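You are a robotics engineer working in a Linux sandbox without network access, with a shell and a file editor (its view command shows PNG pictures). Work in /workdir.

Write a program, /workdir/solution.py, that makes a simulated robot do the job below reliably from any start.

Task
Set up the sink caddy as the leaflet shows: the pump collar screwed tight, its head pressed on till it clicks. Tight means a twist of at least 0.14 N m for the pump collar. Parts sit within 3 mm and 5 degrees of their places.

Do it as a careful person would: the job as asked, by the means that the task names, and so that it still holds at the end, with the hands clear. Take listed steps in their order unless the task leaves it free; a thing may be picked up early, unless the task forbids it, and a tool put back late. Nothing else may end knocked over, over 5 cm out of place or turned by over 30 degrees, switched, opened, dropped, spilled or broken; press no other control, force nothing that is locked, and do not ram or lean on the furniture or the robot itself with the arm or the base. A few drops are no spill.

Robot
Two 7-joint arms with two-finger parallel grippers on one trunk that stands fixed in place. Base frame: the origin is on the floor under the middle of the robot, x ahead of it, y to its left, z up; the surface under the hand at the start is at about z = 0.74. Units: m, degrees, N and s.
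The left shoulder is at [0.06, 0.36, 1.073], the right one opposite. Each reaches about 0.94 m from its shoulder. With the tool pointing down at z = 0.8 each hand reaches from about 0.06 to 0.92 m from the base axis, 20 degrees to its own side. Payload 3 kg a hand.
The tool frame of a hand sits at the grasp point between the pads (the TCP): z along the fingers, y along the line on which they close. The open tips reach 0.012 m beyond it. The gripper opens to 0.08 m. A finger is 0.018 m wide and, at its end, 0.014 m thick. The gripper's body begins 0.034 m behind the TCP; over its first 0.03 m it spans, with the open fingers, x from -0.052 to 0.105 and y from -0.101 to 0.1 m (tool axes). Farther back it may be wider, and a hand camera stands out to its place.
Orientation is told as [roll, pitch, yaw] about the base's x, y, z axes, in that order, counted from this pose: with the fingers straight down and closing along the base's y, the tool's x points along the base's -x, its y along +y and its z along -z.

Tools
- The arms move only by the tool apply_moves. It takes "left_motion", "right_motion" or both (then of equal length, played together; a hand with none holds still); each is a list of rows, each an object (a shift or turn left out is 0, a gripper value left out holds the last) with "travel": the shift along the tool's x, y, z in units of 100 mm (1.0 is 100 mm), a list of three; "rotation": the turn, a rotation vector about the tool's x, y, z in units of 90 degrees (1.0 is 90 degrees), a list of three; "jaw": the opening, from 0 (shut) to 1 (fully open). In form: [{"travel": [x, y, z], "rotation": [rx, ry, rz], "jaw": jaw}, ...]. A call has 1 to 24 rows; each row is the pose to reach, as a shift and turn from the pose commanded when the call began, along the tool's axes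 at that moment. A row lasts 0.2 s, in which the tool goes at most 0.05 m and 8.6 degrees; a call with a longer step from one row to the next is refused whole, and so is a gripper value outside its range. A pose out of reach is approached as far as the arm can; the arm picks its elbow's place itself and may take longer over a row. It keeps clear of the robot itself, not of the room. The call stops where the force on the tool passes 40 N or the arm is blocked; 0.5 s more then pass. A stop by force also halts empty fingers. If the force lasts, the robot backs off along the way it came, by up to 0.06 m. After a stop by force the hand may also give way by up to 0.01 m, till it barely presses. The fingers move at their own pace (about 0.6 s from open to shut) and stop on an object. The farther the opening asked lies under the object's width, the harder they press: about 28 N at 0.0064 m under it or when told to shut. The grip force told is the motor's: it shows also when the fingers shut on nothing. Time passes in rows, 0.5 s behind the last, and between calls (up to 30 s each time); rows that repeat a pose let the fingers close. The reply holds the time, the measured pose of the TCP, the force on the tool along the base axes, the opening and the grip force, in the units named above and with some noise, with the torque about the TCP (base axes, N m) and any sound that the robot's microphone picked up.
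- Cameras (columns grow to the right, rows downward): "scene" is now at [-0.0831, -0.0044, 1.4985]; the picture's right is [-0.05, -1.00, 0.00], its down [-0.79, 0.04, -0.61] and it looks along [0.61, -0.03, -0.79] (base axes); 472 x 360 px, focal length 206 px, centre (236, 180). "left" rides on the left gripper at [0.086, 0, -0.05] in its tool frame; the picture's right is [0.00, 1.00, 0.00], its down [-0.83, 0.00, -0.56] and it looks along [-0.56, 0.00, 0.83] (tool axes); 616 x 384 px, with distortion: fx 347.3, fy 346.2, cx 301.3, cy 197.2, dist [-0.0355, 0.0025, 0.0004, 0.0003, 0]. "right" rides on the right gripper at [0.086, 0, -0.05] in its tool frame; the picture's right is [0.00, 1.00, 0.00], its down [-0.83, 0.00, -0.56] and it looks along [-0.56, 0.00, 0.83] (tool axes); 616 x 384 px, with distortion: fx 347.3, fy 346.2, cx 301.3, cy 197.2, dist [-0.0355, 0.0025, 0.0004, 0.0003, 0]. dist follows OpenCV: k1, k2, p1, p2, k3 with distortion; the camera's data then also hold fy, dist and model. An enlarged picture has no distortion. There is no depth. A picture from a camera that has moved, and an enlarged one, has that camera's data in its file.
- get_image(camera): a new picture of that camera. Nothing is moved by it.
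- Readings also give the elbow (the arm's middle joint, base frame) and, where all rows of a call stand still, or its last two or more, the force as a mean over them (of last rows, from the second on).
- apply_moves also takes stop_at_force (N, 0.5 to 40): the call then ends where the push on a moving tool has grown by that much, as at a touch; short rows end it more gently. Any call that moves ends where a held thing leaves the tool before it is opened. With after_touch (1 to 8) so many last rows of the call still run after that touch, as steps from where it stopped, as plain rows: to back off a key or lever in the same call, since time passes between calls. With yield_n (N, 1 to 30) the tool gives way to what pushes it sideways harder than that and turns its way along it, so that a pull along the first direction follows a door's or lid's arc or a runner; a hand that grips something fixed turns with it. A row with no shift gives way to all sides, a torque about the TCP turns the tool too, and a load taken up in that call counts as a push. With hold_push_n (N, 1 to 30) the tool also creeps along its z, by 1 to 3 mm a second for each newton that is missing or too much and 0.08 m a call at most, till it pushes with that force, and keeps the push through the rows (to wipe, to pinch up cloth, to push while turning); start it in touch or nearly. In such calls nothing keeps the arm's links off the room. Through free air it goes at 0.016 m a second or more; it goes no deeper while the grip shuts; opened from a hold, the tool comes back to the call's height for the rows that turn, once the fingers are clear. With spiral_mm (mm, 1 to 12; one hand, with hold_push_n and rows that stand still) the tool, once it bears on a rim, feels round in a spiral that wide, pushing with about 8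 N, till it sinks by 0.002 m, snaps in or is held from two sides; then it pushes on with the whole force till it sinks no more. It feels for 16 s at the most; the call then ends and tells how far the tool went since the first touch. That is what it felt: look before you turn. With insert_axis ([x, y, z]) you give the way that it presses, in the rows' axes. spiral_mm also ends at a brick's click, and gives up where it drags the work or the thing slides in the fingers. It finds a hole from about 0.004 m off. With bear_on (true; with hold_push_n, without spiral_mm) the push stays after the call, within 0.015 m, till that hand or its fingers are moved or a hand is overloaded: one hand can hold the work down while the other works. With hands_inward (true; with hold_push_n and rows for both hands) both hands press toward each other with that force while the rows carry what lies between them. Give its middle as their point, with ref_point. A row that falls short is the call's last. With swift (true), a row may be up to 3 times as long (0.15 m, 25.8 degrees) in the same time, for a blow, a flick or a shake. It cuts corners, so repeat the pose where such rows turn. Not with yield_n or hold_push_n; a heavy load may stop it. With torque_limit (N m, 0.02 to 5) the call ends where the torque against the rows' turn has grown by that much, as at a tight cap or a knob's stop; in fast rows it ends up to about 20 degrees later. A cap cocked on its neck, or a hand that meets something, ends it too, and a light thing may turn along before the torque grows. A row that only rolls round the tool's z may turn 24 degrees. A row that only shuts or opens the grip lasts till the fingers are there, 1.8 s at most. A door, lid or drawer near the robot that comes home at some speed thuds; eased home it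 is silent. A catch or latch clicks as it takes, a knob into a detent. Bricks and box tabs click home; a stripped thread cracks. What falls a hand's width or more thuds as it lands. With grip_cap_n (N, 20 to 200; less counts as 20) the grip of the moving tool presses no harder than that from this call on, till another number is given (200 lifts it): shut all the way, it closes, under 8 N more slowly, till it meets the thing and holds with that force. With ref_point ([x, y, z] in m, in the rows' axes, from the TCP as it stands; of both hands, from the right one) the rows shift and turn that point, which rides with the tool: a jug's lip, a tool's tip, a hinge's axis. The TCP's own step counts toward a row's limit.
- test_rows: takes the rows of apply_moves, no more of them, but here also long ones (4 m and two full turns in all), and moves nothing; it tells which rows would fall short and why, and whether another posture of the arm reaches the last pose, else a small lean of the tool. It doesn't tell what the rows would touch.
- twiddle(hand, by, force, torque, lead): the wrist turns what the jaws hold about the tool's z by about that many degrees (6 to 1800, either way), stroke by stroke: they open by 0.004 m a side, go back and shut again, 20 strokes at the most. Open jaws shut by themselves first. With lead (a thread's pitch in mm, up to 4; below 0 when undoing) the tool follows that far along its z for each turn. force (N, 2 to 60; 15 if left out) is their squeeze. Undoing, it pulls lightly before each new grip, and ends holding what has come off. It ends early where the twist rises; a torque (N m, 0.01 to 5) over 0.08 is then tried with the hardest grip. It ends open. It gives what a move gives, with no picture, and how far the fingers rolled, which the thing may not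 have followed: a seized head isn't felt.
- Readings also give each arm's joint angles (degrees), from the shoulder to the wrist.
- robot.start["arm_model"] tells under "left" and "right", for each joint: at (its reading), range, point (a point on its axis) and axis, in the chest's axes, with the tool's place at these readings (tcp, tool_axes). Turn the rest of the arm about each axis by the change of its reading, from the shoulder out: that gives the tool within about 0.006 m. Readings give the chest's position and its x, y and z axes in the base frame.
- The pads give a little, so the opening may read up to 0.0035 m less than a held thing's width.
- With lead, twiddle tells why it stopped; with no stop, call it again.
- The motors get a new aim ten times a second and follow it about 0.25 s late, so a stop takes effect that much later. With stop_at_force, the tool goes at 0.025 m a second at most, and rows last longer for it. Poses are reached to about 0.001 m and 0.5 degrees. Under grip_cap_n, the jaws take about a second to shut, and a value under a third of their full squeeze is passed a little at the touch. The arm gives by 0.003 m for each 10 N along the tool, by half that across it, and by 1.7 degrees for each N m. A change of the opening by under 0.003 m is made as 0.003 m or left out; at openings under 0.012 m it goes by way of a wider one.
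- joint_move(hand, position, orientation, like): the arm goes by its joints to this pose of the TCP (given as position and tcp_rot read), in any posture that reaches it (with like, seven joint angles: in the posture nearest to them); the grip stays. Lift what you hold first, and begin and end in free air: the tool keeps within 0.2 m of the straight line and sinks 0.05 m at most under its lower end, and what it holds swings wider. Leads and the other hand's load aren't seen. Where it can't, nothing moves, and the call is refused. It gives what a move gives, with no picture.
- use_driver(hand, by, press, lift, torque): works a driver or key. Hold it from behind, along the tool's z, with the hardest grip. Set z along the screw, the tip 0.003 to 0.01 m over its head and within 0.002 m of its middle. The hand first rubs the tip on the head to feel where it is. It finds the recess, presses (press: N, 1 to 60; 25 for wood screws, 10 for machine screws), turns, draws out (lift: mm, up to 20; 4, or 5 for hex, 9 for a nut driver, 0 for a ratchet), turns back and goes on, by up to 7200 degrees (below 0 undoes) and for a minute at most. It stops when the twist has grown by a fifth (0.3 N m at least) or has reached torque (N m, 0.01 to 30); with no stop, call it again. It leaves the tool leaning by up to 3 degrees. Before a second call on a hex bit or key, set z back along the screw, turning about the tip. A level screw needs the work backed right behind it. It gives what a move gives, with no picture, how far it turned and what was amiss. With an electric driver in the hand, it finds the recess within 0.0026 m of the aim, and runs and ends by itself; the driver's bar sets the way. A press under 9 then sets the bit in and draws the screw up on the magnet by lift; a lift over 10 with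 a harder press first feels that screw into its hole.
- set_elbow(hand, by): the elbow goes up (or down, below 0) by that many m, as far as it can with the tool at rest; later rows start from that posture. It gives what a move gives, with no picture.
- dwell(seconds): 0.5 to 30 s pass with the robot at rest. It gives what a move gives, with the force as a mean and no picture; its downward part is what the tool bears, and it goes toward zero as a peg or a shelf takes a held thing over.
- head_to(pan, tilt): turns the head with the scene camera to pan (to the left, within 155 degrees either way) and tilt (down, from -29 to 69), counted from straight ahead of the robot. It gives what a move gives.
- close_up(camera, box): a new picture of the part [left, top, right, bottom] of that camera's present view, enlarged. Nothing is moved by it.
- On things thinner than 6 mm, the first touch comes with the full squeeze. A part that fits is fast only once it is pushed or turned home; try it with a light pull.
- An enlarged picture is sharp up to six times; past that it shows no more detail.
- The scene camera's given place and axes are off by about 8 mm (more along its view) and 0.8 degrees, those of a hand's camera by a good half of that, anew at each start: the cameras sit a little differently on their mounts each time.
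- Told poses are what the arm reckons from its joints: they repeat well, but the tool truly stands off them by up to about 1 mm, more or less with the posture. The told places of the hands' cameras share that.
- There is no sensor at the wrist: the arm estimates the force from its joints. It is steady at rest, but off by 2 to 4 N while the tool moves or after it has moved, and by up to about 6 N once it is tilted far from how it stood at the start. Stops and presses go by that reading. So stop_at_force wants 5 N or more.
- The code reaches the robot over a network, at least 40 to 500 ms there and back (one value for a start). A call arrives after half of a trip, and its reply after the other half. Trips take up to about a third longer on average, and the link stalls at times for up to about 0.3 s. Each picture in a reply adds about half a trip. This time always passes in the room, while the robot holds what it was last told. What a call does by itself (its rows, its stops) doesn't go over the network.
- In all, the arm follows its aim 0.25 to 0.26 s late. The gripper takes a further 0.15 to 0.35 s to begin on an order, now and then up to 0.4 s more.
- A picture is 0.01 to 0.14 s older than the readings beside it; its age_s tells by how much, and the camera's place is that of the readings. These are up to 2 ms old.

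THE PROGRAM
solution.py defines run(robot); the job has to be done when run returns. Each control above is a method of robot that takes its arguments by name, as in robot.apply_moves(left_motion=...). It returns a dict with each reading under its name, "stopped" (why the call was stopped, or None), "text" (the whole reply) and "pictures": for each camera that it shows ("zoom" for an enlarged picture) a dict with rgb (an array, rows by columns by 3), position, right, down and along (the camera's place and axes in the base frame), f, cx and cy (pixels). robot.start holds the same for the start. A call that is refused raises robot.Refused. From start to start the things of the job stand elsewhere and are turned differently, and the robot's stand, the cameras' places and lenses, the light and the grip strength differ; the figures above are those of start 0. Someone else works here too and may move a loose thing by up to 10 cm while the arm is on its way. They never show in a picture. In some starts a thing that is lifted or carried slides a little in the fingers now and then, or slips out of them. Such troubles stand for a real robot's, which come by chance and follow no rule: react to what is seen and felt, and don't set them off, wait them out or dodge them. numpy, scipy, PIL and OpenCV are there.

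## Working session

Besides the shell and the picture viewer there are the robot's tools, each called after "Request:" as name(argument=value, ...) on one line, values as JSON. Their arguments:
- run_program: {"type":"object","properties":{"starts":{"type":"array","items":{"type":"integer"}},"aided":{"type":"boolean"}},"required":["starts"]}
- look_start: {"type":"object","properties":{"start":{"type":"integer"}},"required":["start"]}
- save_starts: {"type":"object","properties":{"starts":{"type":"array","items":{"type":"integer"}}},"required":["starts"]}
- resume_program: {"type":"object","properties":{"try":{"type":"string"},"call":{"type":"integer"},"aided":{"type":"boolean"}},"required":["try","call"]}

Start 0 reads:
t: 0.0
left_position: [0.5329, 0.1715, 1.0143]
left_tcp_rot: [0.0, 0.0, 0.0]
left_force: [0.0, 0.0, 0.0]
left_moment: [0.0, 0.0, 0.0]
left_gripper_width: 0.0799
left_finger_force: 0.0
left_joint angles: [14.5, -2.7, 7.2, 130.7, 0.4, 52.0, 21.4]
left_elbow: [0.1222, 0.333, 1.393]
right_position: [0.542, -0.306, 1.0865]
right_tcp_rot: [-0.1, 0.0, 0.0]
right_force: [0.0, 0.0, 0.0]
right_moment: [0.0, 0.0, 0.0]
right_gripper_width: 0.0799
right_finger_force: 0.0
right_joint angles: [1.5, -11.4, 4.7, 129.1, 1.0, 62.3, 5.6]
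right_elbow: [0.0779, -0.353, 1.399]
chest position: [0.0003, 0.0002, 1.073]
chest axes: [[1.0, 0.0, 0.0], [0.0, 1.0, 0.0], [0.0, 0.0, 1.0]]
head pan, tilt: [-3.1, 52.5]
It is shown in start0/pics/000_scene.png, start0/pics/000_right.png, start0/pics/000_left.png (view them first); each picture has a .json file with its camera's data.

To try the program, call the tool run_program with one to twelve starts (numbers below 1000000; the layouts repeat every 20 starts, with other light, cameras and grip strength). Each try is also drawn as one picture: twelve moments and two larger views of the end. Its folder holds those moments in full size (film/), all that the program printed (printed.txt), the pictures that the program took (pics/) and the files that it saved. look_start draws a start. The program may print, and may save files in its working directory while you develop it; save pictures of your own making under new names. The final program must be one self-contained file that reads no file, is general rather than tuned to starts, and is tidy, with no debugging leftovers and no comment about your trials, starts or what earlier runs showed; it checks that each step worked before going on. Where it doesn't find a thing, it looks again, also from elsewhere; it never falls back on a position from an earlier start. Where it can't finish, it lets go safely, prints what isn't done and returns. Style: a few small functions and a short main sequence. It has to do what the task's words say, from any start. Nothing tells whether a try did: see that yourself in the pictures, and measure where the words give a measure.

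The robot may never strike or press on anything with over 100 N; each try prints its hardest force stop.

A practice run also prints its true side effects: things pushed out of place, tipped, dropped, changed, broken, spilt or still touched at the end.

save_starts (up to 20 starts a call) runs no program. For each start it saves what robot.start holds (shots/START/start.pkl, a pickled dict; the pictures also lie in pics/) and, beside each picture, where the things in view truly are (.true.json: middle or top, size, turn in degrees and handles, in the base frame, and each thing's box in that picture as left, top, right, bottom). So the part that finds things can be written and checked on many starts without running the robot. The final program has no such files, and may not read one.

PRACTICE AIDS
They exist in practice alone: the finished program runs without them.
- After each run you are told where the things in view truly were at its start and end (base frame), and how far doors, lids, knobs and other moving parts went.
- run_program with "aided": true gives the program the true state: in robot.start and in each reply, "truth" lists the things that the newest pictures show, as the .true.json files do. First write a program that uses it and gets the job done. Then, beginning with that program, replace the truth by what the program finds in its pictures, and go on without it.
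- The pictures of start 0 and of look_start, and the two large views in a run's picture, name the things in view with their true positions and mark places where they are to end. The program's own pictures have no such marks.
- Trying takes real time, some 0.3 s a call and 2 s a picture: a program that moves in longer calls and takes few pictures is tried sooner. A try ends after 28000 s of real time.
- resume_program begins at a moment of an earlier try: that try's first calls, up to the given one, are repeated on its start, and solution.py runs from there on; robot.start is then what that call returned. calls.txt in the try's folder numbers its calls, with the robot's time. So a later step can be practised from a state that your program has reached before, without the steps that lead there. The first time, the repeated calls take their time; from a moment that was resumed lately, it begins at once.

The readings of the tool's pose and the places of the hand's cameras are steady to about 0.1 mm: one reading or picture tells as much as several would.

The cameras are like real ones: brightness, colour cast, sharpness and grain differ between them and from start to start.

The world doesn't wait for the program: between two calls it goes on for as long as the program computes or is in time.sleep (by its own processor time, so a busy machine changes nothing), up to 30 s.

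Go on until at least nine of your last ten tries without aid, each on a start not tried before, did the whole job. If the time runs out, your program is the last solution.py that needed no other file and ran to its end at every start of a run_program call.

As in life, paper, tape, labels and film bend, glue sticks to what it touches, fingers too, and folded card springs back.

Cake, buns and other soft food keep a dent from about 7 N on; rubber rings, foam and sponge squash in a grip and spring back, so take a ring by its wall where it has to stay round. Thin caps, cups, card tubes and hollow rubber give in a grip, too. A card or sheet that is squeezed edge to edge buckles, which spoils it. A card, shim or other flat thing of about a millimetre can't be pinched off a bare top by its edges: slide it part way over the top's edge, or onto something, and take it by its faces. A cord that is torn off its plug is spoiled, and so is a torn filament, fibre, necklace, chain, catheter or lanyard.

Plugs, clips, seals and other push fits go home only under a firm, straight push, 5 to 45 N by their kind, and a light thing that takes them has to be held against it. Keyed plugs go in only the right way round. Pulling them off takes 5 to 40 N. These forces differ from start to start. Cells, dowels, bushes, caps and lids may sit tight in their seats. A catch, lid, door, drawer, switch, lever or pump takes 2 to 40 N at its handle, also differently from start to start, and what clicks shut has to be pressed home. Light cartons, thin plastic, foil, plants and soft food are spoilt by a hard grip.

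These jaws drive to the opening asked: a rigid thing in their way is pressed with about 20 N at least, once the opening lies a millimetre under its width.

```bash
cd /workdir; ls -laR . | head -50; cat start0/pics/*.json; nproc; free -g; python3 -c "import cv2, numpy, scipy; print(cv2.__version__, numpy.__version__, scipy.__version__)"
```

```text
.:
total 16
drwxr-xr-x  4 agent agent 4096 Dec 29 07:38 .
drwxr-xr-x 22 root  root  4096 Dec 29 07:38 ..
drwxr-xr-x  2 agent agent 4096 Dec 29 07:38 pics
drwxr-xr-x  3 agent agent 4096 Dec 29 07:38 start0

./pics:
total 8
drwxr-xr-x 2 agent agent 4096 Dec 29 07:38 .
drwxr-xr-x 4 agent agent 4096 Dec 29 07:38 ..

./start0:
total 12
drwxr-xr-x 3 agent agent 4096 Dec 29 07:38 .
drwxr-xr-x 4 agent agent 4096 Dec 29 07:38 ..
drwxr-xr-x 2 agent agent 4096 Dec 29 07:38 pics

./start0/pics:
total 944
drwxr-xr-x 2 agent agent   4096 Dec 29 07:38 .
drwxr-xr-x 3 agent agent   4096 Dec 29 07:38 ..
-rw-r--r-- 1 agent agent    275 Jan  1  1970 000_left.json
-rw-r--r-- 1 agent agent 325030 Jan  1  1970 000_left.png
-rw-r--r-- 1 agent agent    275 Jan  1  1970 000_right.json
-rw-r--r-- 1 agent agent 322376 Jan  1  1970 000_right.png
-rw-r--r-- 1 agent agent    201 Jan  1  1970 000_scene.json
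-rw-r--r-- 1 agent agent 291060 Jan  1  1970 000_scene.png
{"position": [0.4464, 0.1716, 1.0653], "right": [-0.0001, 1.0, -0.0002], "down": [0.8274, 0.0002, 0.5616], "along": [0.5616, -0.0001, -0.8274], "f": 347.3, "cx": 301.3, "cy": 197.2, "fy": 346.2, "dist": [-0.0355, 0.0025, 0.0004, 0.0003, 0], "model": "radial", "age_s": 0.111}{"position": [0.4561, -0.3062, 1.1372], "right": [-0.0004, 1.0, -0.0012], "down": [0.8274, 0.001, 0.5617], "along": [0.5617, -0.0008, -0.8274], "f": 347.3, "cx": 301.3, "cy": 197.2, "fy": 346.2, "dist": [-0.0355, 0.0025, 0.0004, 0.0003, 0], "model": "radial", "age_s": 0.121}{"position": [-0.0831, -0.0044, 1.4985], "right": [-0.0549, -0.9985, 0.0], "down": [-0.7926, 0.0436, -0.6082], "along": [0.6073, -0.0334, -0.7938], "f": 205.5, "cx": 236.0, "cy": 180.0, "age_s": 0.136}2
               total        used        free      shared  buff/cache   available
Mem:               3           0           3           0           0           3
Swap:              0           0           0
4.12.0 2.3.5 1.16.1
```

View /workdir/start0/pics/000_scene.png

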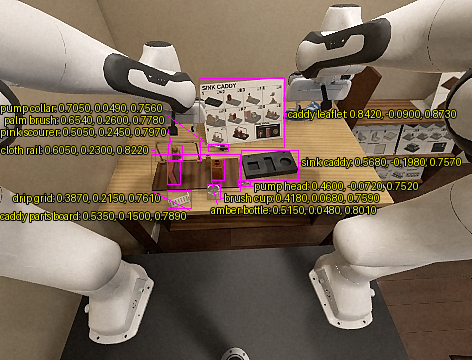

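View /workdir/start0/pics/000_left.png

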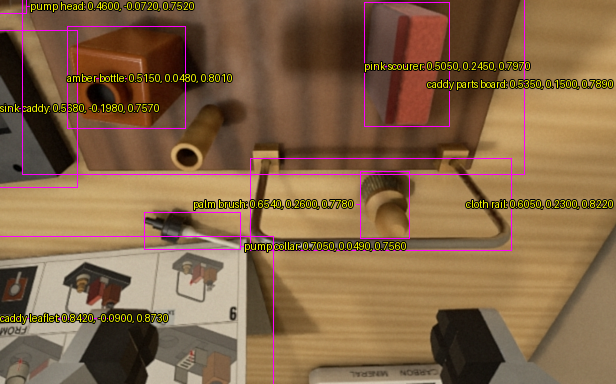

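View /workdir/start0/pics/000_right.png

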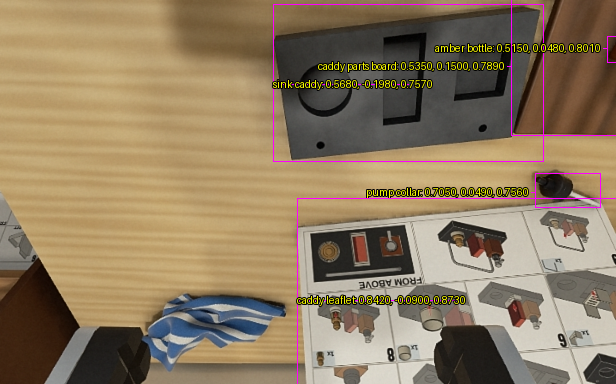

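Request:
save_starts(starts=[0,1,2,3,4,5,6,7,8,9,10,11,12,13,14,15,16,17,18,19])

```text
shots/0: start.pkl, pics/000_scene.true.json, pics/000_right.true.json, pics/000_left.true.json
shots/1: start.pkl, pics/000_scene.true.json, pics/000_right.true.json, pics/000_left.true.json
shots/2: start.pkl, pics/000_scene.true.json, pics/000_right.true.json, pics/000_left.true.json
shots/3: start.pkl, pics/000_scene.true.json, pics/000_right.true.json, pics/000_left.true.json
shots/4: start.pkl, pics/000_scene.true.json, pics/000_right.true.json, pics/000_left.true.json
shots/5: start.pkl, pics/000_scene.true.json, pics/000_right.true.json, pics/000_left.true.json
shots/6: start.pkl, pics/000_scene.true.json, pics/000_right.true.json, pics/000_left.true.json
shots/7: start.pkl, pics/000_scene.true.json, pics/000_right.true.json, pics/000_left.true.json
shots/8: start.pkl, pics/000_scene.true.json, pics/000_right.true.json, pics/000_left.true.json
shots/9: start.pkl, pics/000_scene.true.json, pics/000_right.true.json, pics/000_left.true.json
shots/10: start.pkl, pics/000_scene.true.json, pics/000_right.true.json, pics/000_left.true.json
shots/11: start.pkl, pics/000_scene.true.json, pics/000_right.true.json, pics/000_left.true.json
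shots/12: start.pkl, pics/000_scene.true.json, pics/000_right.true.json, pics/000_left.true.json
shots/13: start.pkl, pics/000_scene.true.json, pics/000_right.true.json, pics/000_left.true.json
shots/14: start.pkl, pics/000_scene.true.json, pics/000_right.true.json, pics/000_left.true.json
shots/15: start.pkl, pics/000_scene.true.json, pics/000_right.true.json, pics/000_left.true.json
shots/16: start.pkl, pics/000_scene.true.json, pics/000_right.true.json, pics/000_left.true.json
shots/17: start.pkl, pics/000_scene.true.json, pics/000_right.true.json, pics/000_left.true.json
shots/18: start.pkl, pics/000_scene.true.json, pics/000_right.true.json, pics/000_left.true.json
shots/19: start.pkl, pics/000_scene.true.json, pics/000_right.true.json, pics/000_left.true.json
```

Request:
look_start(start=1)

```text
t: 0.0
left_position: [0.5832, 0.2236, 1.0678]
left_tcp_rot: [0.0, 0.0, 0.0]
left_force: [0.0, 0.0, 0.0]
left_moment: [0.0, 0.0, 0.0]
left_gripper_width: 0.08
left_finger_force: 0.1
left_joint angles: [9.8, -0.9, 4.8, 120.2, 0.1, 60.7, 14.5]
left_elbow: [0.1351, 0.3399, 1.39]
right_position: [0.558, -0.232, 1.0934]
right_tcp_rot: [0.0, -0.1, 0.0]
right_force: [0.0, 0.0, 0.0]
right_moment: [0.0, 0.0, 0.0]
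right_gripper_width: 0.08
right_finger_force: 0.1
right_joint angles: [8.3, -6.7, 5.9, 123.0, 0.8, 63.7, 13.9]
right_elbow: [0.103, -0.3451, 1.396]
chest position: [0.0001, 0.0001, 1.0731]
chest axes: [[1.0, 0.0, 0.0], [0.0, 1.0, 0.0], [0.0, 0.0, 1.0]]
head pan, tilt: [-2.0, 47.3]
pictures: runs/002_start1/pics/000_scene.png, runs/002_start1/pics/000_right.png, runs/002_start1/pics/000_left.png
```

```bash
cd /workdir; ls -R shots/0; cat shots/0/pics/000_scene.true.json; echo; python3 -c "
import pickle
s=pickle.load(open('shots/0/start.pkl','rb'))
for k,v in s.items():
    if k!='pictures': print(k, repr(v))
for k,v in s['pictures'].items():
    print(k,{a:(b if a!='rgb' else b.shape) for a,b in v.items()})
"; pip list 2>/dev/null
```

```text
shots/0:
pics
start.pkl

shots/0/pics:
000_left.json
000_left.png
000_left.true.json
000_right.json
000_right.png
000_right.true.json
000_scene.json
000_scene.png
000_scene.true.json
{"time_s": 0.0, "things": [{"name": "sink caddy", "centre": [0.568, -0.198, 0.757], "size": [0.25, 0.13, 0.034], "yaw": -83.0, "tilt": 0, "foot_top_z": [0.74, 0.774], "box": [241, 150, 298, 180]}, {"name": "cloth rail", "centre": [0.605, 0.23, 0.822], "size": [0.008, 0.19, 0.14], "yaw": 0.0, "tilt": 0, "foot_top_z": [0.752, 0.892], "box": [155, 141, 200, 161]}, {"name": "drip grid", "centre": [0.387, 0.215, 0.761], "size": [0.038, 0.088, 0.042], "yaw": -160.0, "tilt": 0, "foot_top_z": [0.74, 0.782], "box": [167, 190, 191, 208]}, {"name": "pink scourer", "centre": [0.505, 0.245, 0.797], "size": [0.03, 0.068, 0.09], "yaw": -90.0, "tilt": 0, "foot_top_z": [0.752, 0.842], "box": [167, 160, 180, 184]}, {"name": "brush cup", "centre": [0.418, 0.068, 0.759], "size": [0.054, 0.054, 0.038], "yaw": 46.0, "tilt": 0, "foot_top_z": [0.74, 0.778], "box": [207, 184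, 220, 199]}, {"name": "palm brush", "centre": [0.654, 0.26, 0.778], "size": [0.043, 0.043, 0.076], "yaw": -122.0, "tilt": 0, "foot_top_z": [0.74, 0.816], "box": [171, 145, 182, 160]}, {"name": "amber bottle", "centre": [0.515, 0.048, 0.801], "size": [0.053, 0.053, 0.099], "yaw": 81.0, "tilt": 0, "foot_top_z": [0.752, 0.851], "box": [211, 159, 224, 180]}, {"name": "pump collar", "centre": [0.705, 0.049, 0.756], "size": [0.033, 0.033, 0.111], "yaw": 158.0, "tilt": 89, "foot_top_z": [0.735, 0.776], "box": [208, 144, 228, 151]}, {"name": "pump head", "centre": [0.46, -0.072, 0.752], "size": [0.025, 0.055, 0.022], "yaw": -1.0, "tilt": 31, "foot_top_z": [0.728, 0.775], "box": [238, 180, 250, 186]}, {"name": "caddy parts board", "centre": [0.535, 0.15, 0.789], "size": [0.4, 0.18, 0.098], "yaw": -90.0, "tilt": 0, "foot_top_z": [0.74, 0.838], "box": [151, 154, 240, 191]}, {"name": "caddy leaflet", "centre": [0.842, -0.09, 0.873], "size": [0.42, 0.193, 0.265], "yaw": -83.0, "tilt": 0, "foot_top_z": [0.74, 1.005], "box": [199, 78, 284, 147]}]}
stopped None
text 't: 0.0\nleft_position: [0.5329, 0.1715, 1.0143]\nleft_tcp_rot: [0.0, 0.0, 0.0]\nleft_force: [0.0, 0.0, 0.0]\nleft_moment: [0.0, 0.0, 0.0]\nleft_gripper_width: 0.0799\nleft_finger_force: 0.0\nleft_joint angles: [14.5, -2.7, 7.2, 130.7, 0.4, 52.0, 21.4]\nleft_elbow: [0.1222, 0.333, 1.393]\nright_position: [0.542, -0.306, 1.0865]\nright_tcp_rot: [-0.1, 0.0, 0.0]\nright_force: [0.0, 0.0, 0.0]\nright_moment: [0.0, 0.0, 0.0]\nright_gripper_width: 0.0799\nright_finger_force: 0.0\nright_joint angles: [1.5, -11.4, 4.7, 129.1, 1.0, 62.3, 5.6]\nright_elbow: [0.0779, -0.353, 1.399]\nchest position: [0.0003, 0.0002, 1.073]\nchest axes: [[1.0, 0.0, 0.0], [0.0, 1.0, 0.0], [0.0, 0.0, 1.0]]\nhead pan, tilt: [-3.1, 52.5]'
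t 0.0
left_position [0.5329, 0.1715, 1.0143]
left_tcp_rot [0.0, 0.0, 0.0]
left_force [0.0, 0.0, 0.0]
left_moment [0.0, 0.0, 0.0]
left_gripper_width 0.0799
left_finger_force 0.0
left_joint angles [14.5, -2.7, 7.2, 130.7, 0.4, 52.0, 21.4]
left_elbow [0.1222, 0.333, 1.393]
right_position [0.542, -0.306, 1.0865]
right_tcp_rot [-0.1, 0.0, 0.0]
right_force [0.0, 0.0, 0.0]
right_moment [0.0, 0.0, 0.0]
right_gripper_width 0.0799
right_finger_force 0.0
right_joint angles [1.5, -11.4, 4.7, 129.1, 1.0, 62.3, 5.6]
right_elbow [0.0779, -0.353, 1.399]
chest position [0.0003, 0.0002, 1.073]
chest axes [[1.0, 0.0, 0.0], [0.0, 1.0, 0.0], [0.0, 0.0, 1.0]]
head pan, tilt [-3.1, 52.5]
arm_model {'left': {'at': [14.52, -2.71, 7.18, 130.67, 0.44, 52.04, 21.38], 'range': [[-164.0, 164.0], [-99.0, 99.0], [-164.0, 164.0], [6.0, 174.0], [-164.0, 164.0], [-33.0, 179.0], [-209.0, 119.0]], 'point': [[0.06, 0.36, 0.0], [0.06, 0.36, 0.0], [0.0455, 0.3637, 0.3156], [0.1221, 0.3333, 0.3195], [0.4509, 0.2036, 0.1483], [0.4509, 0.2036, 0.1483], [0.5328, 0.1715, 0.0413]], 'axis': [[0.0, 0.0, -1.0], [0.2507, 0.9681, 0.0], [0.0458, -0.0119, -0.9989], [0.3695, 0.9292, 0.0059], [-0.7339, 0.2879, 0.6153], [0.3651, 0.931, -0.0002], [0.0003, 0.0, 1.0]], 'slides': [False, False, False, False, False, False, False], 'tcp': [0.5328, 0.1715, -0.0587], 'tool_axes': [[-1.0, 0.0007, 0.0003], [0.0007, 1.0, 0.0], [-0.0003, 0.0, -1.0]]}, 'right': {'at': [1.49, -11.38, 4.67, 129.05, 0.98, 62.31, 5.62], 'range': [[-164.0, 164.0], [-99.0, 99.0], [-164.0, 164.0], [6.0, 174.0], [-164.0, 164.0], [-33.0, 179.0], [-209.0, 119.0]], 'point': [[0.06, -0.36, 0.0], [0.06, -0.36, 0.0], [-0.0023, -0.3616, 0.3098], [0.0781, -0.3528, 0.326], [0.4545, -0.3145, 0.2205], [0.4545, -0.3145, 0.2205], [0.542, -0.306, 0.1135]], 'axis': [[0.0, 0.0,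 1.0], [-0.026, 0.9997, 0.0], [-0.1972, -0.0051, 0.9803], [-0.1057, 0.9943, -0.016], [0.8811, 0.0861, -0.465], [-0.0977, 0.9952, -0.0009], [-0.0003, -0.0009, -1.0]], 'slides': [False, False, False, False, False, False, False], 'tcp': [0.542, -0.3061, 0.0135], 'tool_axes': [[-1.0, 0.0001, 0.0003], [0.0001, 1.0, -0.0009], [-0.0003, -0.0009, -1.0]]}}
scene {'position': array([-0.0831, -0.0044,  1.4985]), 'right': array([-0.0549, -0.9985,  0.    ]), 'down': array([-0.7926,  0.0436, -0.6082]), 'along': array([ 0.6073, -0.0334, -0.7938]), 'f': 205.5, 'cx': 236.0, 'cy': 180.0, 'age_s': 0.136, 'rgb': (360, 472, 3)}
right {'position': array([ 0.4561, -0.3062,  1.1372]), 'right': array([-4.0e-04,  1.0e+00, -1.2e-03]), 'down': array([0.8274, 0.001 , 0.5617]), 'along': array([ 5.617e-01, -8.000e-04, -8.274e-01]), 'f': 347.3, 'cx': 301.3, 'cy': 197.2, 'fy': 346.2, 'dist': array([-0.0355,  0.0025,  0.0004,  0.0003,  0.    ]), 'model': 'radial', 'age_s': 0.121, 'rgb': (384, 616, 3)}
left {'position': array([0.4464, 0.1716, 1.0653]), 'right': array([-1.e-04,  1.e+00, -2.e-04]), 'down': array([8.274e-01, 2.000e-04, 5.616e-01]), 'along': array([ 5.616e-01, -1.000e-04, -8.274e-01]), 'f': 347.3, 'cx': 301.3, 'cy': 197.2, 'fy': 346.2, 'dist': array([-0.0355,  0.0025,  0.0004,  0.0003,  0.    ]), 'model': 'radial', 'age_s': 0.111, 'rgb': (384, 616, 3)}
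```

```bash
cd /workdir; mkdir -p dev; python3 -c "
import cv2, numpy as np
ims=[cv2.imread(f'shots/{i}/pics/000_scene.png')[40:260,90:390] for i in range(20)]
rows=[np.hstack(ims[i*5:i*5+5]) for i in range(4)]
cv2.imwrite('dev/all_scene.png',cv2.resize(np.vstack(rows),None,fx=1.3,fy=1.3,interpolation=cv2.INTER_CUBIC))
"
```

```text
(no output)
```

View /workdir/dev/all_scene.png

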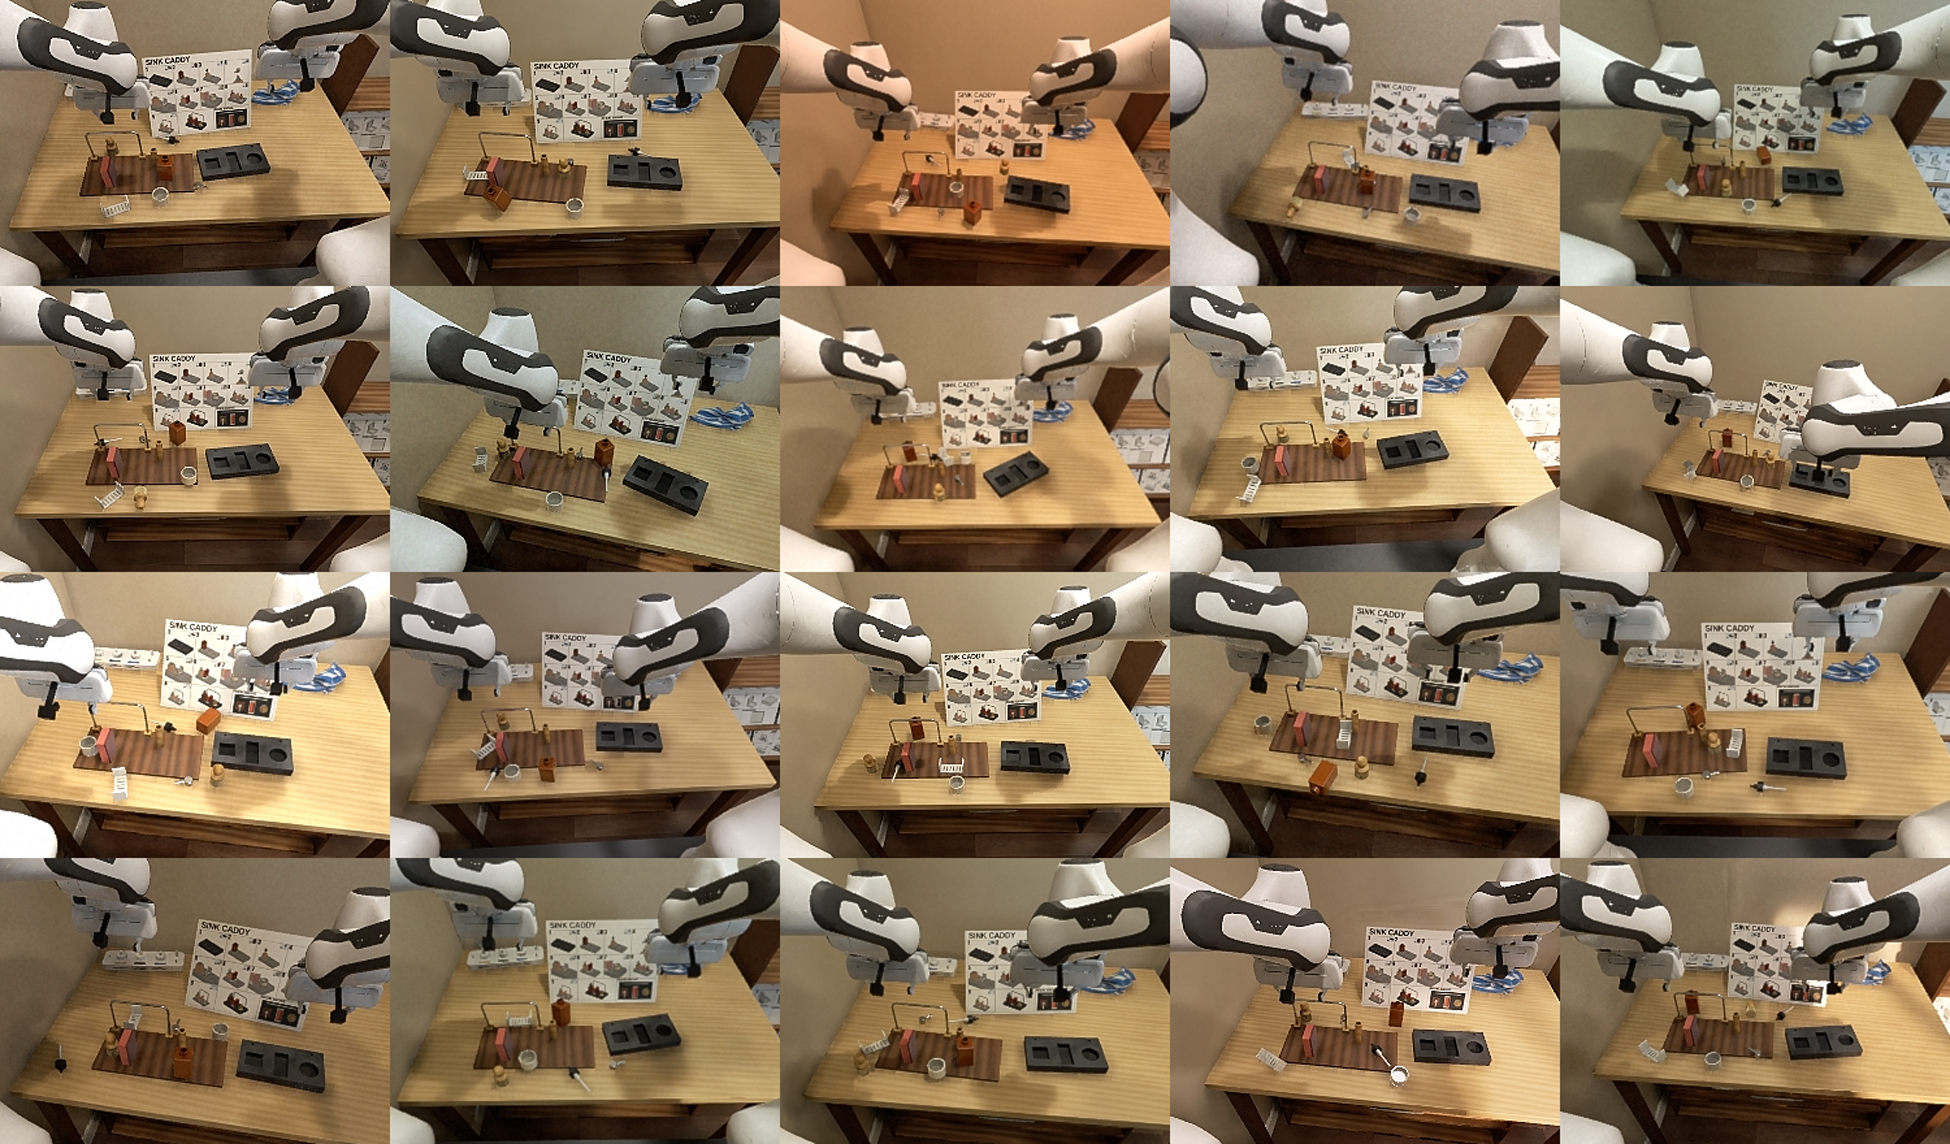

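```bash
cd /workdir; python3 -c "
import json,glob
allt={}
for i in range(20):
    d={}
    for c in ['scene','left','right']:
        for t in json.load(open(f'shots/{i}/pics/000_{c}.true.json'))['things']:
            d[t['name']]=t
    for n,t in d.items(): allt.setdefault(n,[]).append((i,t))
for n,l in allt.items():
    print(n)
    for i,t in l: print('  ',i,t['centre'],t['size'],t['yaw'],t['tilt'],t['foot_top_z'],{k:v for k,v in t.items() if k not in ('name','centre','size','yaw','tilt','foot_top_z','box')} or '')
"; pip list 2>/dev/null | head -50; python3 -V; which gcc g++ cc
```

```text
sink caddy
   0 [0.568, -0.198, 0.757] [0.25, 0.13, 0.034] -83.0 0 [0.74, 0.774] 
   1 [0.648, -0.238, 0.757] [0.25, 0.13, 0.034] -98.0 0 [0.74, 0.774] 
   2 [0.579, -0.226, 0.757] [0.25, 0.13, 0.034] -100.0 0 [0.74, 0.774] 
   3 [0.616, -0.156, 0.757] [0.25, 0.13, 0.034] -90.0 0 [0.74, 0.774] 
   4 [0.605, -0.21, 0.757] [0.25, 0.13, 0.034] -90.0 0 [0.74, 0.774] 
   5 [0.594, -0.216, 0.757] [0.25, 0.13, 0.034] -83.0 0 [0.74, 0.774] 
   6 [0.559, -0.135, 0.757] [0.25, 0.13, 0.034] -108.0 0 [0.74, 0.774] 
   7 [0.562, -0.172, 0.757] [0.25, 0.13, 0.034] -59.0 0 [0.74, 0.774] 
   8 [0.52, -0.232, 0.757] [0.25, 0.13, 0.034] -81.0 0 [0.74, 0.774] 
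   9 [0.681, -0.11, 0.757] [0.25, 0.13, 0.034] -93.0 0 [0.74, 0.774] 
   10 [0.564, -0.109, 0.757] [0.25, 0.13, 0.034] -92.0 0 [0.74, 0.774] 
   11 [0.564, -0.227, 0.757] [0.25, 0.13, 0.034] -95.0 0 [0.74, 0.774] 
   12 [0.582, -0.224, 0.757] [0.25, 0.13, 0.034] -95.0 0 [0.74, 0.774] 
   13 [0.633, -0.174, 0.757] [0.25, 0.13, 0.034] -89.0 0 [0.74, 0.774] 
   14 [0.424, -0.173, 0.757] [0.25, 0.13, 0.034] -94.0 0 [0.74, 0.774] 
   15 [0.547, -0.164, 0.757] [0.25, 0.13, 0.034] -94.0 0 [0.74, 0.774] 
   16 [0.527, -0.215, 0.757] [0.25, 0.13, 0.034] -80.0 0 [0.74, 0.774] 
   17 [0.606, -0.237, 0.757] [0.25, 0.13, 0.034] -87.0 0 [0.74, 0.774] 
   18 [0.621, -0.229, 0.757] [0.25, 0.13, 0.034] -87.0 0 [0.74, 0.774] 
   19 [0.628, -0.176, 0.757] [0.25, 0.13, 0.034] -81.0 0 [0.74, 0.774] 
cloth rail
   0 [0.605, 0.23, 0.822] [0.008, 0.19, 0.14] 0.0 0 [0.752, 0.892] 
   1 [0.72, 0.237, 0.822] [0.008, 0.19, 0.14] -9.0 0 [0.752, 0.892] 
   2 [0.655, 0.23, 0.822] [0.008, 0.19, 0.14] 0.0 0 [0.752, 0.892] 
   3 [0.655, 0.28, 0.822] [0.008, 0.19, 0.14] 0.0 0 [0.752, 0.892] 
   4 [0.655, 0.23, 0.822] [0.008, 0.19, 0.14] 0.0 0 [0.752, 0.892] 
   5 [0.655, 0.23, 0.822] [0.008, 0.19, 0.14] 0.0 0 [0.752, 0.892] 
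   6 [0.605, 0.33, 0.822] [0.008, 0.19, 0.14] 0.0 0 [0.752, 0.892] 
   7 [0.605, 0.28, 0.822] [0.008, 0.19, 0.14] 0.0 0 [0.752, 0.892] 
   8 [0.555, 0.23, 0.822] [0.008, 0.19, 0.14] 0.0 0 [0.752, 0.892] 
   9 [0.755, 0.33, 0.822] [0.008, 0.19, 0.14] 0.0 0 [0.752, 0.892] 
   10 [0.605, 0.33, 0.822] [0.008, 0.19, 0.14] 0.0 0 [0.752, 0.892] 
   11 [0.605, 0.23, 0.822] [0.008, 0.19, 0.14] 0.0 0 [0.752, 0.892] 
   12 [0.655, 0.23, 0.822] [0.008, 0.19, 0.14] 0.0 0 [0.752, 0.892] 
   13 [0.655, 0.28, 0.822] [0.008, 0.19, 0.14] 0.0 0 [0.752, 0.892] 
   14 [0.515, 0.304, 0.822] [0.008, 0.19, 0.14] 4.0 0 [0.752, 0.892] 
   15 [0.605, 0.28, 0.822] [0.008, 0.19, 0.14] 0.0 0 [0.752, 0.892] 
   16 [0.555, 0.23, 0.822] [0.008, 0.19, 0.14] 0.0 0 [0.752, 0.892] 
   17 [0.658, 0.244, 0.822] [0.008, 0.19, 0.14] -3.0 0 [0.752, 0.892] 
   18 [0.655, 0.23, 0.822] [0.008, 0.19, 0.14] 0.0 0 [0.752, 0.892] 
   19 [0.705, 0.28, 0.822] [0.008, 0.19, 0.14] 0.0 0 [0.752, 0.892] 
drip grid
   0 [0.387, 0.215, 0.761] [0.038, 0.088, 0.042] -160.0 0 [0.74, 0.782] 
   1 [0.656, 0.34, 0.773] [0.038, 0.088, 0.042] 180.0 0 [0.752, 0.794] 
   2 [0.498, 0.317, 0.773] [0.038, 0.088, 0.042] -107.0 0 [0.752, 0.794] 
   3 [0.723, 0.224, 0.761] [0.038, 0.088, 0.042] -53.0 0 [0.74, 0.782] 
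   4 [0.511, 0.356, 0.772] [0.038, 0.088, 0.042] -30.0 15 [0.74, 0.805] 
   5 [0.44, 0.249, 0.761] [0.038, 0.088, 0.042] 48.0 0 [0.74, 0.782] 
   6 [0.516, 0.512, 0.761] [0.038, 0.088, 0.042] 111.0 0 [0.74, 0.782] 
   7 [0.657, 0.132, 0.768] [0.038, 0.088, 0.042] -62.0 9 [0.74, 0.796] 
   8 [0.364, 0.359, 0.768] [0.038, 0.088, 0.042] -106.0 9 [0.74, 0.796] 
   9 [0.596, 0.472, 0.767] [0.038, 0.088, 0.042] 119.0 24 [0.74, 0.794] 
   10 [0.393, 0.281, 0.761] [0.038, 0.088, 0.042] -74.0 0 [0.74, 0.782] 
   11 [0.528, 0.325, 0.773] [0.038, 0.088, 0.042] -131.0 0 [0.752, 0.794] 
   12 [0.529, 0.088, 0.773] [0.038, 0.088, 0.042] 178.0 0 [0.752, 0.794] 
   13 [0.574, 0.168, 0.773] [0.038, 0.088, 0.042] -86.0 0 [0.752, 0.794] 
   14 [0.468, 0.058, 0.773] [0.038, 0.088, 0.042] 83.0 0 [0.752, 0.794] 
   15 [0.67, 0.333, 0.761] [0.038, 0.088, 0.042] 90.0 0 [0.74, 0.782] 
   16 [0.605, 0.221, 0.761] [0.038, 0.088, 0.042] 5.0 0 [0.74, 0.782] 
   17 [0.591, 0.396, 0.768] [0.038, 0.088, 0.042] -148.0 10 [0.74, 0.797] 
   18 [0.482, 0.363, 0.767] [0.038, 0.088, 0.042] -29.0 25 [0.74, 0.794] 
   19 [0.529, 0.422, 0.761] [0.038, 0.088, 0.042] -28.0 0 [0.74, 0.782] 
pink scourer
   0 [0.505, 0.245, 0.797] [0.03, 0.068, 0.09] -90.0 0 [0.752, 0.842] 
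   1 [0.623, 0.267, 0.797] [0.03, 0.068, 0.09] -99.0 0 [0.752, 0.842] 
   2 [0.555, 0.245, 0.797] [0.03, 0.068, 0.09] -90.0 0 [0.752, 0.842] 
   3 [0.555, 0.295, 0.797] [0.03, 0.068, 0.09] -90.0 0 [0.752, 0.842] 
   4 [0.555, 0.245, 0.797] [0.03, 0.068, 0.09] -90.0 0 [0.752, 0.842] 
   5 [0.555, 0.245, 0.797] [0.03, 0.068, 0.09] -90.0 0 [0.752, 0.842] 
   6 [0.505, 0.345, 0.797] [0.03, 0.068, 0.09] -90.0 0 [0.752, 0.842] 
   7 [0.505, 0.295, 0.797] [0.03, 0.068, 0.09] -90.0 0 [0.752, 0.842] 
   8 [0.455, 0.245, 0.797] [0.03, 0.068, 0.09] -90.0 0 [0.752, 0.842] 
   9 [0.655, 0.345, 0.797] [0.03, 0.068, 0.09] -90.0 0 [0.752, 0.842] 
   10 [0.505, 0.345, 0.797] [0.03, 0.068, 0.09] -90.0 0 [0.752, 0.842] 
   11 [0.505, 0.245, 0.797] [0.03, 0.068, 0.09] -90.0 0 [0.752, 0.842] 
   12 [0.555, 0.245, 0.797] [0.03, 0.068, 0.09] -90.0 0 [0.752, 0.842] 
   13 [0.555, 0.295, 0.797] [0.03, 0.068, 0.09] -90.0 0 [0.752, 0.842] 
   14 [0.415, 0.312, 0.797] [0.03, 0.068, 0.09] -86.0 0 [0.752, 0.842] 
   15 [0.505, 0.295, 0.797] [0.03, 0.068, 0.09] -90.0 0 [0.752, 0.842] 
   16 [0.455, 0.245, 0.797] [0.03, 0.068, 0.09] -90.0 0 [0.752, 0.842] 
   17 [0.559, 0.264, 0.797] [0.03, 0.068, 0.09] -93.0 0 [0.752, 0.842] 
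   18 [0.555, 0.245, 0.797] [0.03, 0.068, 0.09] -90.0 0 [0.752, 0.842] 
   19 [0.605, 0.295, 0.797] [0.03, 0.068, 0.09] -90.0 0 [0.752, 0.842] 
brush cup
   0 [0.418, 0.068, 0.759] [0.054, 0.054, 0.038] 46.0 0 [0.74, 0.778] 
   1 [0.494, 0.007, 0.759] [0.054, 0.054, 0.038] -2.0 0 [0.74, 0.778] 
   2 [0.567, 0.098, 0.771] [0.054, 0.054, 0.038] 34.0 0 [0.752, 0.79] 
   3 [0.48, -0.046, 0.759] [0.054, 0.054, 0.038] 19.0 0 [0.74, 0.778] 
   4 [0.444, 0.049, 0.759] [0.054, 0.054, 0.038] -57.0 0 [0.74, 0.778] 
   5 [0.512, -0.017, 0.771] [0.054, 0.054, 0.038] -63.0 0 [0.752, 0.79] 
   6 [0.402, 0.202, 0.759] [0.054, 0.054, 0.038] -156.0 0 [0.74, 0.778] 
   7 [0.649, 0.045, 0.765] [0.054, 0.054, 0.038] -70.0 15 [0.738, 0.793] 
   8 [0.473, 0.379, 0.759] [0.054, 0.054, 0.038] -82.0 0 [0.74, 0.778] 
   9 [0.582, 0.193, 0.767] [0.054, 0.054, 0.038] 47.0 22 [0.736, 0.799] 
   10 [0.517, 0.413, 0.771] [0.054, 0.054, 0.038] -138.0 0 [0.752, 0.79] 
   11 [0.413, 0.209, 0.759] [0.054, 0.054, 0.038] -74.0 0 [0.74, 0.778] 
   12 [0.451, 0.067, 0.759] [0.054, 0.054, 0.038] 118.0 0 [0.74, 0.778] 
   13 [0.588, 0.446, 0.759] [0.054, 0.054, 0.038] 64.0 0 [0.74, 0.778] 
   14 [0.304, 0.203, 0.759] [0.054, 0.054, 0.038] 23.0 0 [0.74, 0.778] 
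   15 [0.653, 0.028, 0.759] [0.054, 0.054, 0.038] 18.0 0 [0.74, 0.778] 
   16 [0.411, 0.166, 0.771] [0.054, 0.054, 0.038] -64.0 0 [0.752, 0.79] 
   17 [0.497, 0.166, 0.771] [0.054, 0.054, 0.038] -102.0 0 [0.752, 0.79] 
   18 [0.468, -0.056, 0.765] [0.054, 0.054, 0.038] -25.0 14 [0.737, 0.792] 
   19 [0.503, 0.201, 0.759] [0.054, 0.054, 0.038] 95.0 0 [0.74, 0.778] 
palm brush
   0 [0.654, 0.26, 0.778] [0.043, 0.043, 0.076] -122.0 0 [0.74, 0.816] 
   1 [0.649, 0.04, 0.79] [0.043, 0.043, 0.076] -178.0 0 [0.752, 0.828] 
   2 [0.714, -0.1, 0.778] [0.043, 0.043, 0.076] 101.0 0 [0.74, 0.816] 
   3 [0.432, 0.368, 0.761] [0.043, 0.043, 0.076] 84.0 91 [0.731, 0.791] 
   4 [0.514, 0.147, 0.79] [0.043, 0.043, 0.076] -34.0 0 [0.752, 0.828] 
   5 [0.424, 0.146, 0.762] [0.043, 0.043, 0.076] -84.0 90 [0.732, 0.791] 
   6 [0.564, 0.44, 0.79] [0.043, 0.043, 0.076] -93.0 0 [0.752, 0.828] 
   7 [0.447, 0.14, 0.79] [0.043, 0.043, 0.076] -56.0 0 [0.752, 0.828] 
   8 [0.613, 0.277, 0.778] [0.043, 0.043, 0.076] -107.0 0 [0.74, 0.816] 
   9 [0.722, 0.118, 0.79] [0.043, 0.043, 0.076] 76.0 0 [0.752, 0.828] 
   10 [0.45, -0.005, 0.778] [0.043, 0.043, 0.076] 5.0 0 [0.74, 0.816] 
   11 [0.664, 0.274, 0.778] [0.043, 0.043, 0.076] -38.0 0 [0.74, 0.816] 
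   12 [0.544, 0.393, 0.778] [0.043, 0.043, 0.076] 89.0 0 [0.74, 0.816] 
   13 [0.452, 0.093, 0.778] [0.043, 0.043, 0.076] 170.0 0 [0.74, 0.816] 
   14 [0.459, 0.126, 0.79] [0.043, 0.043, 0.076] -104.0 0 [0.752, 0.828] 
   15 [0.519, 0.352, 0.79] [0.043, 0.043, 0.076] -96.0 0 [0.752, 0.828] 
   16 [0.351, 0.245, 0.778] [0.043, 0.043, 0.076] -17.0 0 [0.74, 0.816] 
   17 [0.493, 0.404, 0.778] [0.043, 0.043, 0.076] -160.0 0 [0.74, 0.816] 
   18 [0.72, 0.305, 0.778] [0.043, 0.043, 0.076] 154.0 0 [0.74, 0.816] 
   19 [0.792, 0.098, 0.762] [0.043, 0.043, 0.076] -84.0 90 [0.734, 0.789] 
amber bottle
   0 [0.515, 0.048, 0.801] [0.053, 0.053, 0.099] 81.0 0 [0.752, 0.851] 
   1 [0.521, 0.249, 0.794] [0.053, 0.053, 0.099] -28.0 16 [0.74, 0.849] 
   2 [0.45, 0.026, 0.789] [0.053, 0.053, 0.099] 55.0 0 [0.74, 0.839] 
   3 [0.576, 0.128, 0.801] [0.053, 0.053, 0.099] 95.0 0 [0.752, 0.851] 
   4 [0.75, 0.005, 0.766] [0.053, 0.053, 0.099] -69.0 89 [0.738, 0.793] 
   5 [0.725, 0.026, 0.789] [0.053, 0.053, 0.099] 134.0 0 [0.74, 0.839] 
   6 [0.618, 0.084, 0.801] [0.053, 0.053, 0.099] 45.0 0 [0.752, 0.851] 
   7 [0.674, 0.296, 0.789] [0.053, 0.053, 0.099] -69.0 0 [0.74, 0.839] 
   8 [0.512, 0.038, 0.801] [0.053, 0.053, 0.099] -126.0 0 [0.752, 0.851] 
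   9 [0.845, 0.363, 0.789] [0.053, 0.053, 0.099] -173.0 0 [0.74, 0.839] 
   10 [0.69, 0.037, 0.766] [0.053, 0.053, 0.099] -31.0 89 [0.738, 0.793] 
   11 [0.406, 0.082, 0.789] [0.053, 0.053, 0.099] -8.0 0 [0.74, 0.839] 
   12 [0.725, 0.243, 0.789] [0.053, 0.053, 0.099] 18.0 0 [0.74, 0.839] 
   13 [0.399, 0.2, 0.765] [0.053, 0.053, 0.099] 74.0 90 [0.738, 0.791] 
   14 [0.579, 0.204, 0.789] [0.053, 0.053, 0.099] -125.0 0 [0.74, 0.839] 
   15 [0.477, 0.12, 0.801] [0.053, 0.053, 0.099] 2.0 0 [0.752, 0.851] 
   16 [0.602, 0.066, 0.796] [0.053, 0.053, 0.099] -40.0 14 [0.739, 0.853] 
   17 [0.554, 0.083, 0.801] [0.053, 0.053, 0.099] 100.0 0 [0.752, 0.851] 
   18 [0.738, -0.038, 0.789] [0.053, 0.053, 0.099] 1.0 0 [0.74, 0.839] 
   19 [0.78, 0.333, 0.789] [0.053, 0.053, 0.099] 100.0 0 [0.74, 0.839] 
pump collar
   0 [0.705, 0.049, 0.756] [0.033, 0.033, 0.111] 158.0 89 [0.735, 0.776] 
   1 [0.746, -0.252, 0.756] [0.033, 0.033, 0.111] -119.0 90 [0.74, 0.773] 
   2 [0.753, 0.229, 0.756] [0.033, 0.033, 0.111] -130.0 90 [0.74, 0.773] 
   3 [0.643, 0.142, 0.767] [0.033, 0.033, 0.111] 143.0 88 [0.745, 0.789] 
   4 [0.49, -0.079, 0.756] [0.033, 0.033, 0.111] -48.0 90 [0.74, 0.773] 
   5 [0.707, 0.306, 0.756] [0.033, 0.033, 0.111] -71.0 90 [0.74, 0.773] 
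   6 [0.528, 0.058, 0.767] [0.033, 0.033, 0.111] -87.0 88 [0.745, 0.789] 
   7 [0.672, 0.209, 0.756] [0.033, 0.033, 0.111] 74.0 90 [0.74, 0.773] 
   8 [0.631, 0.061, 0.755] [0.033, 0.033, 0.111] -36.0 88 [0.733, 0.777] 
   9 [0.816, 0.041, 0.756] [0.033, 0.033, 0.111] 71.0 90 [0.74, 0.773] 
   10 [0.657, 0.2, 0.756] [0.033, 0.033, 0.111] 71.0 90 [0.74, 0.773] 
   11 [0.405, 0.282, 0.754] [0.033, 0.033, 0.111] -109.0 84 [0.728, 0.78] 
   12 [0.515, 0.29, 0.767] [0.033, 0.033, 0.111] -105.0 88 [0.745, 0.789] 
   13 [0.479, -0.085, 0.756] [0.033, 0.033, 0.111] -11.0 90 [0.74, 0.773] 
   14 [0.312, -0.05, 0.756] [0.033, 0.033, 0.111] -95.0 90 [0.74, 0.773] 
   15 [0.459, 0.502, 0.757] [0.033, 0.033, 0.111] -63.0 90 [0.735, 0.778] 
   16 [0.349, 0.005, 0.756] [0.033, 0.033, 0.111] -144.0 90 [0.74, 0.773] 
   17 [0.743, 0.108, 0.756] [0.033, 0.033, 0.111] 104.0 90 [0.74, 0.773] 
   18 [0.548, 0.008, 0.767] [0.033, 0.033, 0.111] 134.0 88 [0.745, 0.789] 
   19 [0.777, -0.04, 0.756] [0.033, 0.033, 0.111] -38.0 90 [0.74, 0.773] 
pump head
   0 [0.46, -0.072, 0.752] [0.025, 0.055, 0.022] -1.0 31 [0.728, 0.775] 
   1 [0.705, 0.033, 0.763] [0.025, 0.055, 0.022] 171.0 0 [0.752, 0.774] 
   2 [0.455, 0.149, 0.751] [0.025, 0.055, 0.022] -92.0 0 [0.74, 0.762] 
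   3 [0.474, 0.107, 0.751] [0.025, 0.055, 0.022] 63.0 0 [0.74, 0.762] 
   4 [0.71, 0.191, 0.751] [0.025, 0.055, 0.022] 93.0 0 [0.74, 0.762] 
   5 [0.717, 0.159, 0.751] [0.025, 0.055, 0.022] -22.0 0 [0.74, 0.762] 
   6 [0.627, 0.171, 0.763] [0.025, 0.055, 0.022] 91.0 0 [0.752, 0.774] 
   7 [0.52, 0.067, 0.763] [0.025, 0.055, 0.022] -57.0 0 [0.752, 0.774] 
   8 [0.621, -0.063, 0.751] [0.025, 0.055, 0.022] 72.0 0 [0.74, 0.762] 
   9 [0.804, 0.153, 0.751] [0.025, 0.055, 0.022] -121.0 0 [0.74, 0.762] 
   10 [0.427, 0.094, 0.751] [0.025, 0.055, 0.022] -161.0 0 [0.74, 0.762] 
   11 [0.441, -0.091, 0.751] [0.025, 0.055, 0.022] 140.0 0 [0.74, 0.762] 
   12 [0.69, 0.077, 0.751] [0.025, 0.055, 0.022] -124.0 0 [0.74, 0.762] 
   13 [0.468, 0.27, 0.751] [0.025, 0.055, 0.022] -23.0 0 [0.74, 0.762] 
   14 [0.358, 0.128, 0.751] [0.025, 0.055, 0.022] 14.0 0 [0.74, 0.762] 
   15 [0.668, 0.177, 0.751] [0.025, 0.055, 0.022] 83.0 0 [0.74, 0.762] 
   16 [0.404, -0.122, 0.751] [0.025, 0.055, 0.022] 16.0 0 [0.74, 0.762] 
   17 [0.744, 0.251, 0.751] [0.025, 0.055, 0.022] 38.0 0 [0.74, 0.762] 
   18 [0.715, 0.162, 0.751] [0.025, 0.055, 0.022] -100.0 0 [0.74, 0.762] 
   19 [0.554, 0.066, 0.763] [0.025, 0.055, 0.022] 153.0 0 [0.752, 0.774] 
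caddy parts board
   0 [0.535, 0.15, 0.789] [0.4, 0.18, 0.098] -90.0 0 [0.74, 0.838] 
   1 [0.638, 0.169, 0.789] [0.4, 0.18, 0.098] -99.0 0 [0.74, 0.838] 
   2 [0.585, 0.15, 0.789] [0.4, 0.18, 0.098] -90.0 0 [0.74, 0.838] 
   3 [0.585, 0.2, 0.789] [0.4, 0.18, 0.098] -90.0 0 [0.74, 0.838] 
   4 [0.585, 0.15, 0.789] [0.4, 0.18, 0.098] -90.0 0 [0.74, 0.838] 
   5 [0.585, 0.15, 0.789] [0.4, 0.18, 0.098] -90.0 0 [0.74, 0.838] 
   6 [0.535, 0.25, 0.789] [0.4, 0.18, 0.098] -90.0 0 [0.74, 0.838] 
   7 [0.535, 0.2, 0.789] [0.4, 0.18, 0.098] -90.0 0 [0.74, 0.838] 
   8 [0.485, 0.15, 0.789] [0.4, 0.18, 0.098] -90.0 0 [0.74, 0.838] 
   9 [0.685, 0.25, 0.789] [0.4, 0.18, 0.098] -90.0 0 [0.74, 0.838] 
   10 [0.535, 0.25, 0.789] [0.4, 0.18, 0.098] -90.0 0 [0.74, 0.838] 
   11 [0.535, 0.15, 0.789] [0.4, 0.18, 0.098] -90.0 0 [0.74, 0.838] 
   12 [0.585, 0.15, 0.789] [0.4, 0.18, 0.098] -90.0 0 [0.74, 0.838] 
   13 [0.585, 0.2, 0.789] [0.4, 0.18, 0.098] -90.0 0 [0.74, 0.838] 
   14 [0.451, 0.22, 0.789] [0.4, 0.18, 0.098] -86.0 0 [0.74, 0.838] 
   15 [0.535, 0.2, 0.789] [0.4, 0.18, 0.098] -90.0 0 [0.74, 0.838] 
   16 [0.485, 0.15, 0.789] [0.4, 0.18, 0.098] -90.0 0 [0.74, 0.838] 
   17 [0.584, 0.168, 0.789] [0.4, 0.18, 0.098] -93.0 0 [0.74, 0.838] 
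   18 [0.585, 0.15, 0.789] [0.4, 0.18, 0.098] -90.0 0 [0.74, 0.838] 
   19 [0.635, 0.2, 0.789] [0.4, 0.18, 0.098] -90.0 0 [0.74, 0.838] 
caddy leaflet
   0 [0.842, -0.09, 0.873] [0.42, 0.193, 0.265] -83.0 0 [0.74, 1.005] 
   2 [0.89, -0.079, 0.873] [0.42, 0.193, 0.265] -88.0 0 [0.74, 1.005] 
   4 [0.897, -0.053, 0.873] [0.42, 0.193, 0.265] -91.0 0 [0.74, 1.005] 
   5 [0.887, -0.079, 0.873] [0.42, 0.193, 0.265] -88.0 0 [0.74, 1.005] 
   6 [0.863, 0.019, 0.873] [0.42, 0.193, 0.265] -92.0 0 [0.74, 1.005] 
   7 [0.835, -0.056, 0.873] [0.42, 0.193, 0.265] -88.0 0 [0.74, 1.005] 
   8 [0.795, -0.094, 0.873] [0.42, 0.193, 0.265] -87.0 0 [0.74, 1.005] 
   10 [0.846, 0.011, 0.873] [0.42, 0.193, 0.265] -95.0 0 [0.74, 1.005] 
   11 [0.84, -0.103, 0.873] [0.42, 0.193, 0.265] -99.0 0 [0.74, 1.005] 
   12 [0.892, -0.08, 0.873] [0.42, 0.193, 0.265] -85.0 0 [0.74, 1.005] 
   13 [0.889, -0.008, 0.873] [0.42, 0.193, 0.265] -94.0 0 [0.74, 1.005] 
   14 [0.746, -0.034, 0.873] [0.42, 0.193, 0.265] -89.0 0 [0.74, 1.005] 
   15 [0.845, -0.05, 0.873] [0.42, 0.193, 0.265] -100.0 0 [0.74, 1.005] 
   16 [0.798, -0.094, 0.873] [0.42, 0.193, 0.265] -89.0 0 [0.74, 1.005] 
   18 [0.914, -0.108, 0.873] [0.42, 0.193, 0.265] -90.0 0 [0.74, 1.005] 
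   19 [0.959, -0.009, 0.873] [0.42, 0.193, 0.265] -95.0 0 [0.74, 1.005] 
Python 3.13.15which: no gcc in (/usr/local/sbin:/usr/local/bin:/usr/sbin:/usr/bin:/sbin:/bin)
which: no g++ in (/usr/local/sbin:/usr/local/bin:/usr/sbin:/usr/bin:/sbin:/bin)
which: no cc in (/usr/local/sbin:/usr/local/bin:/usr/sbin:/usr/bin:/sbin:/bin)
```

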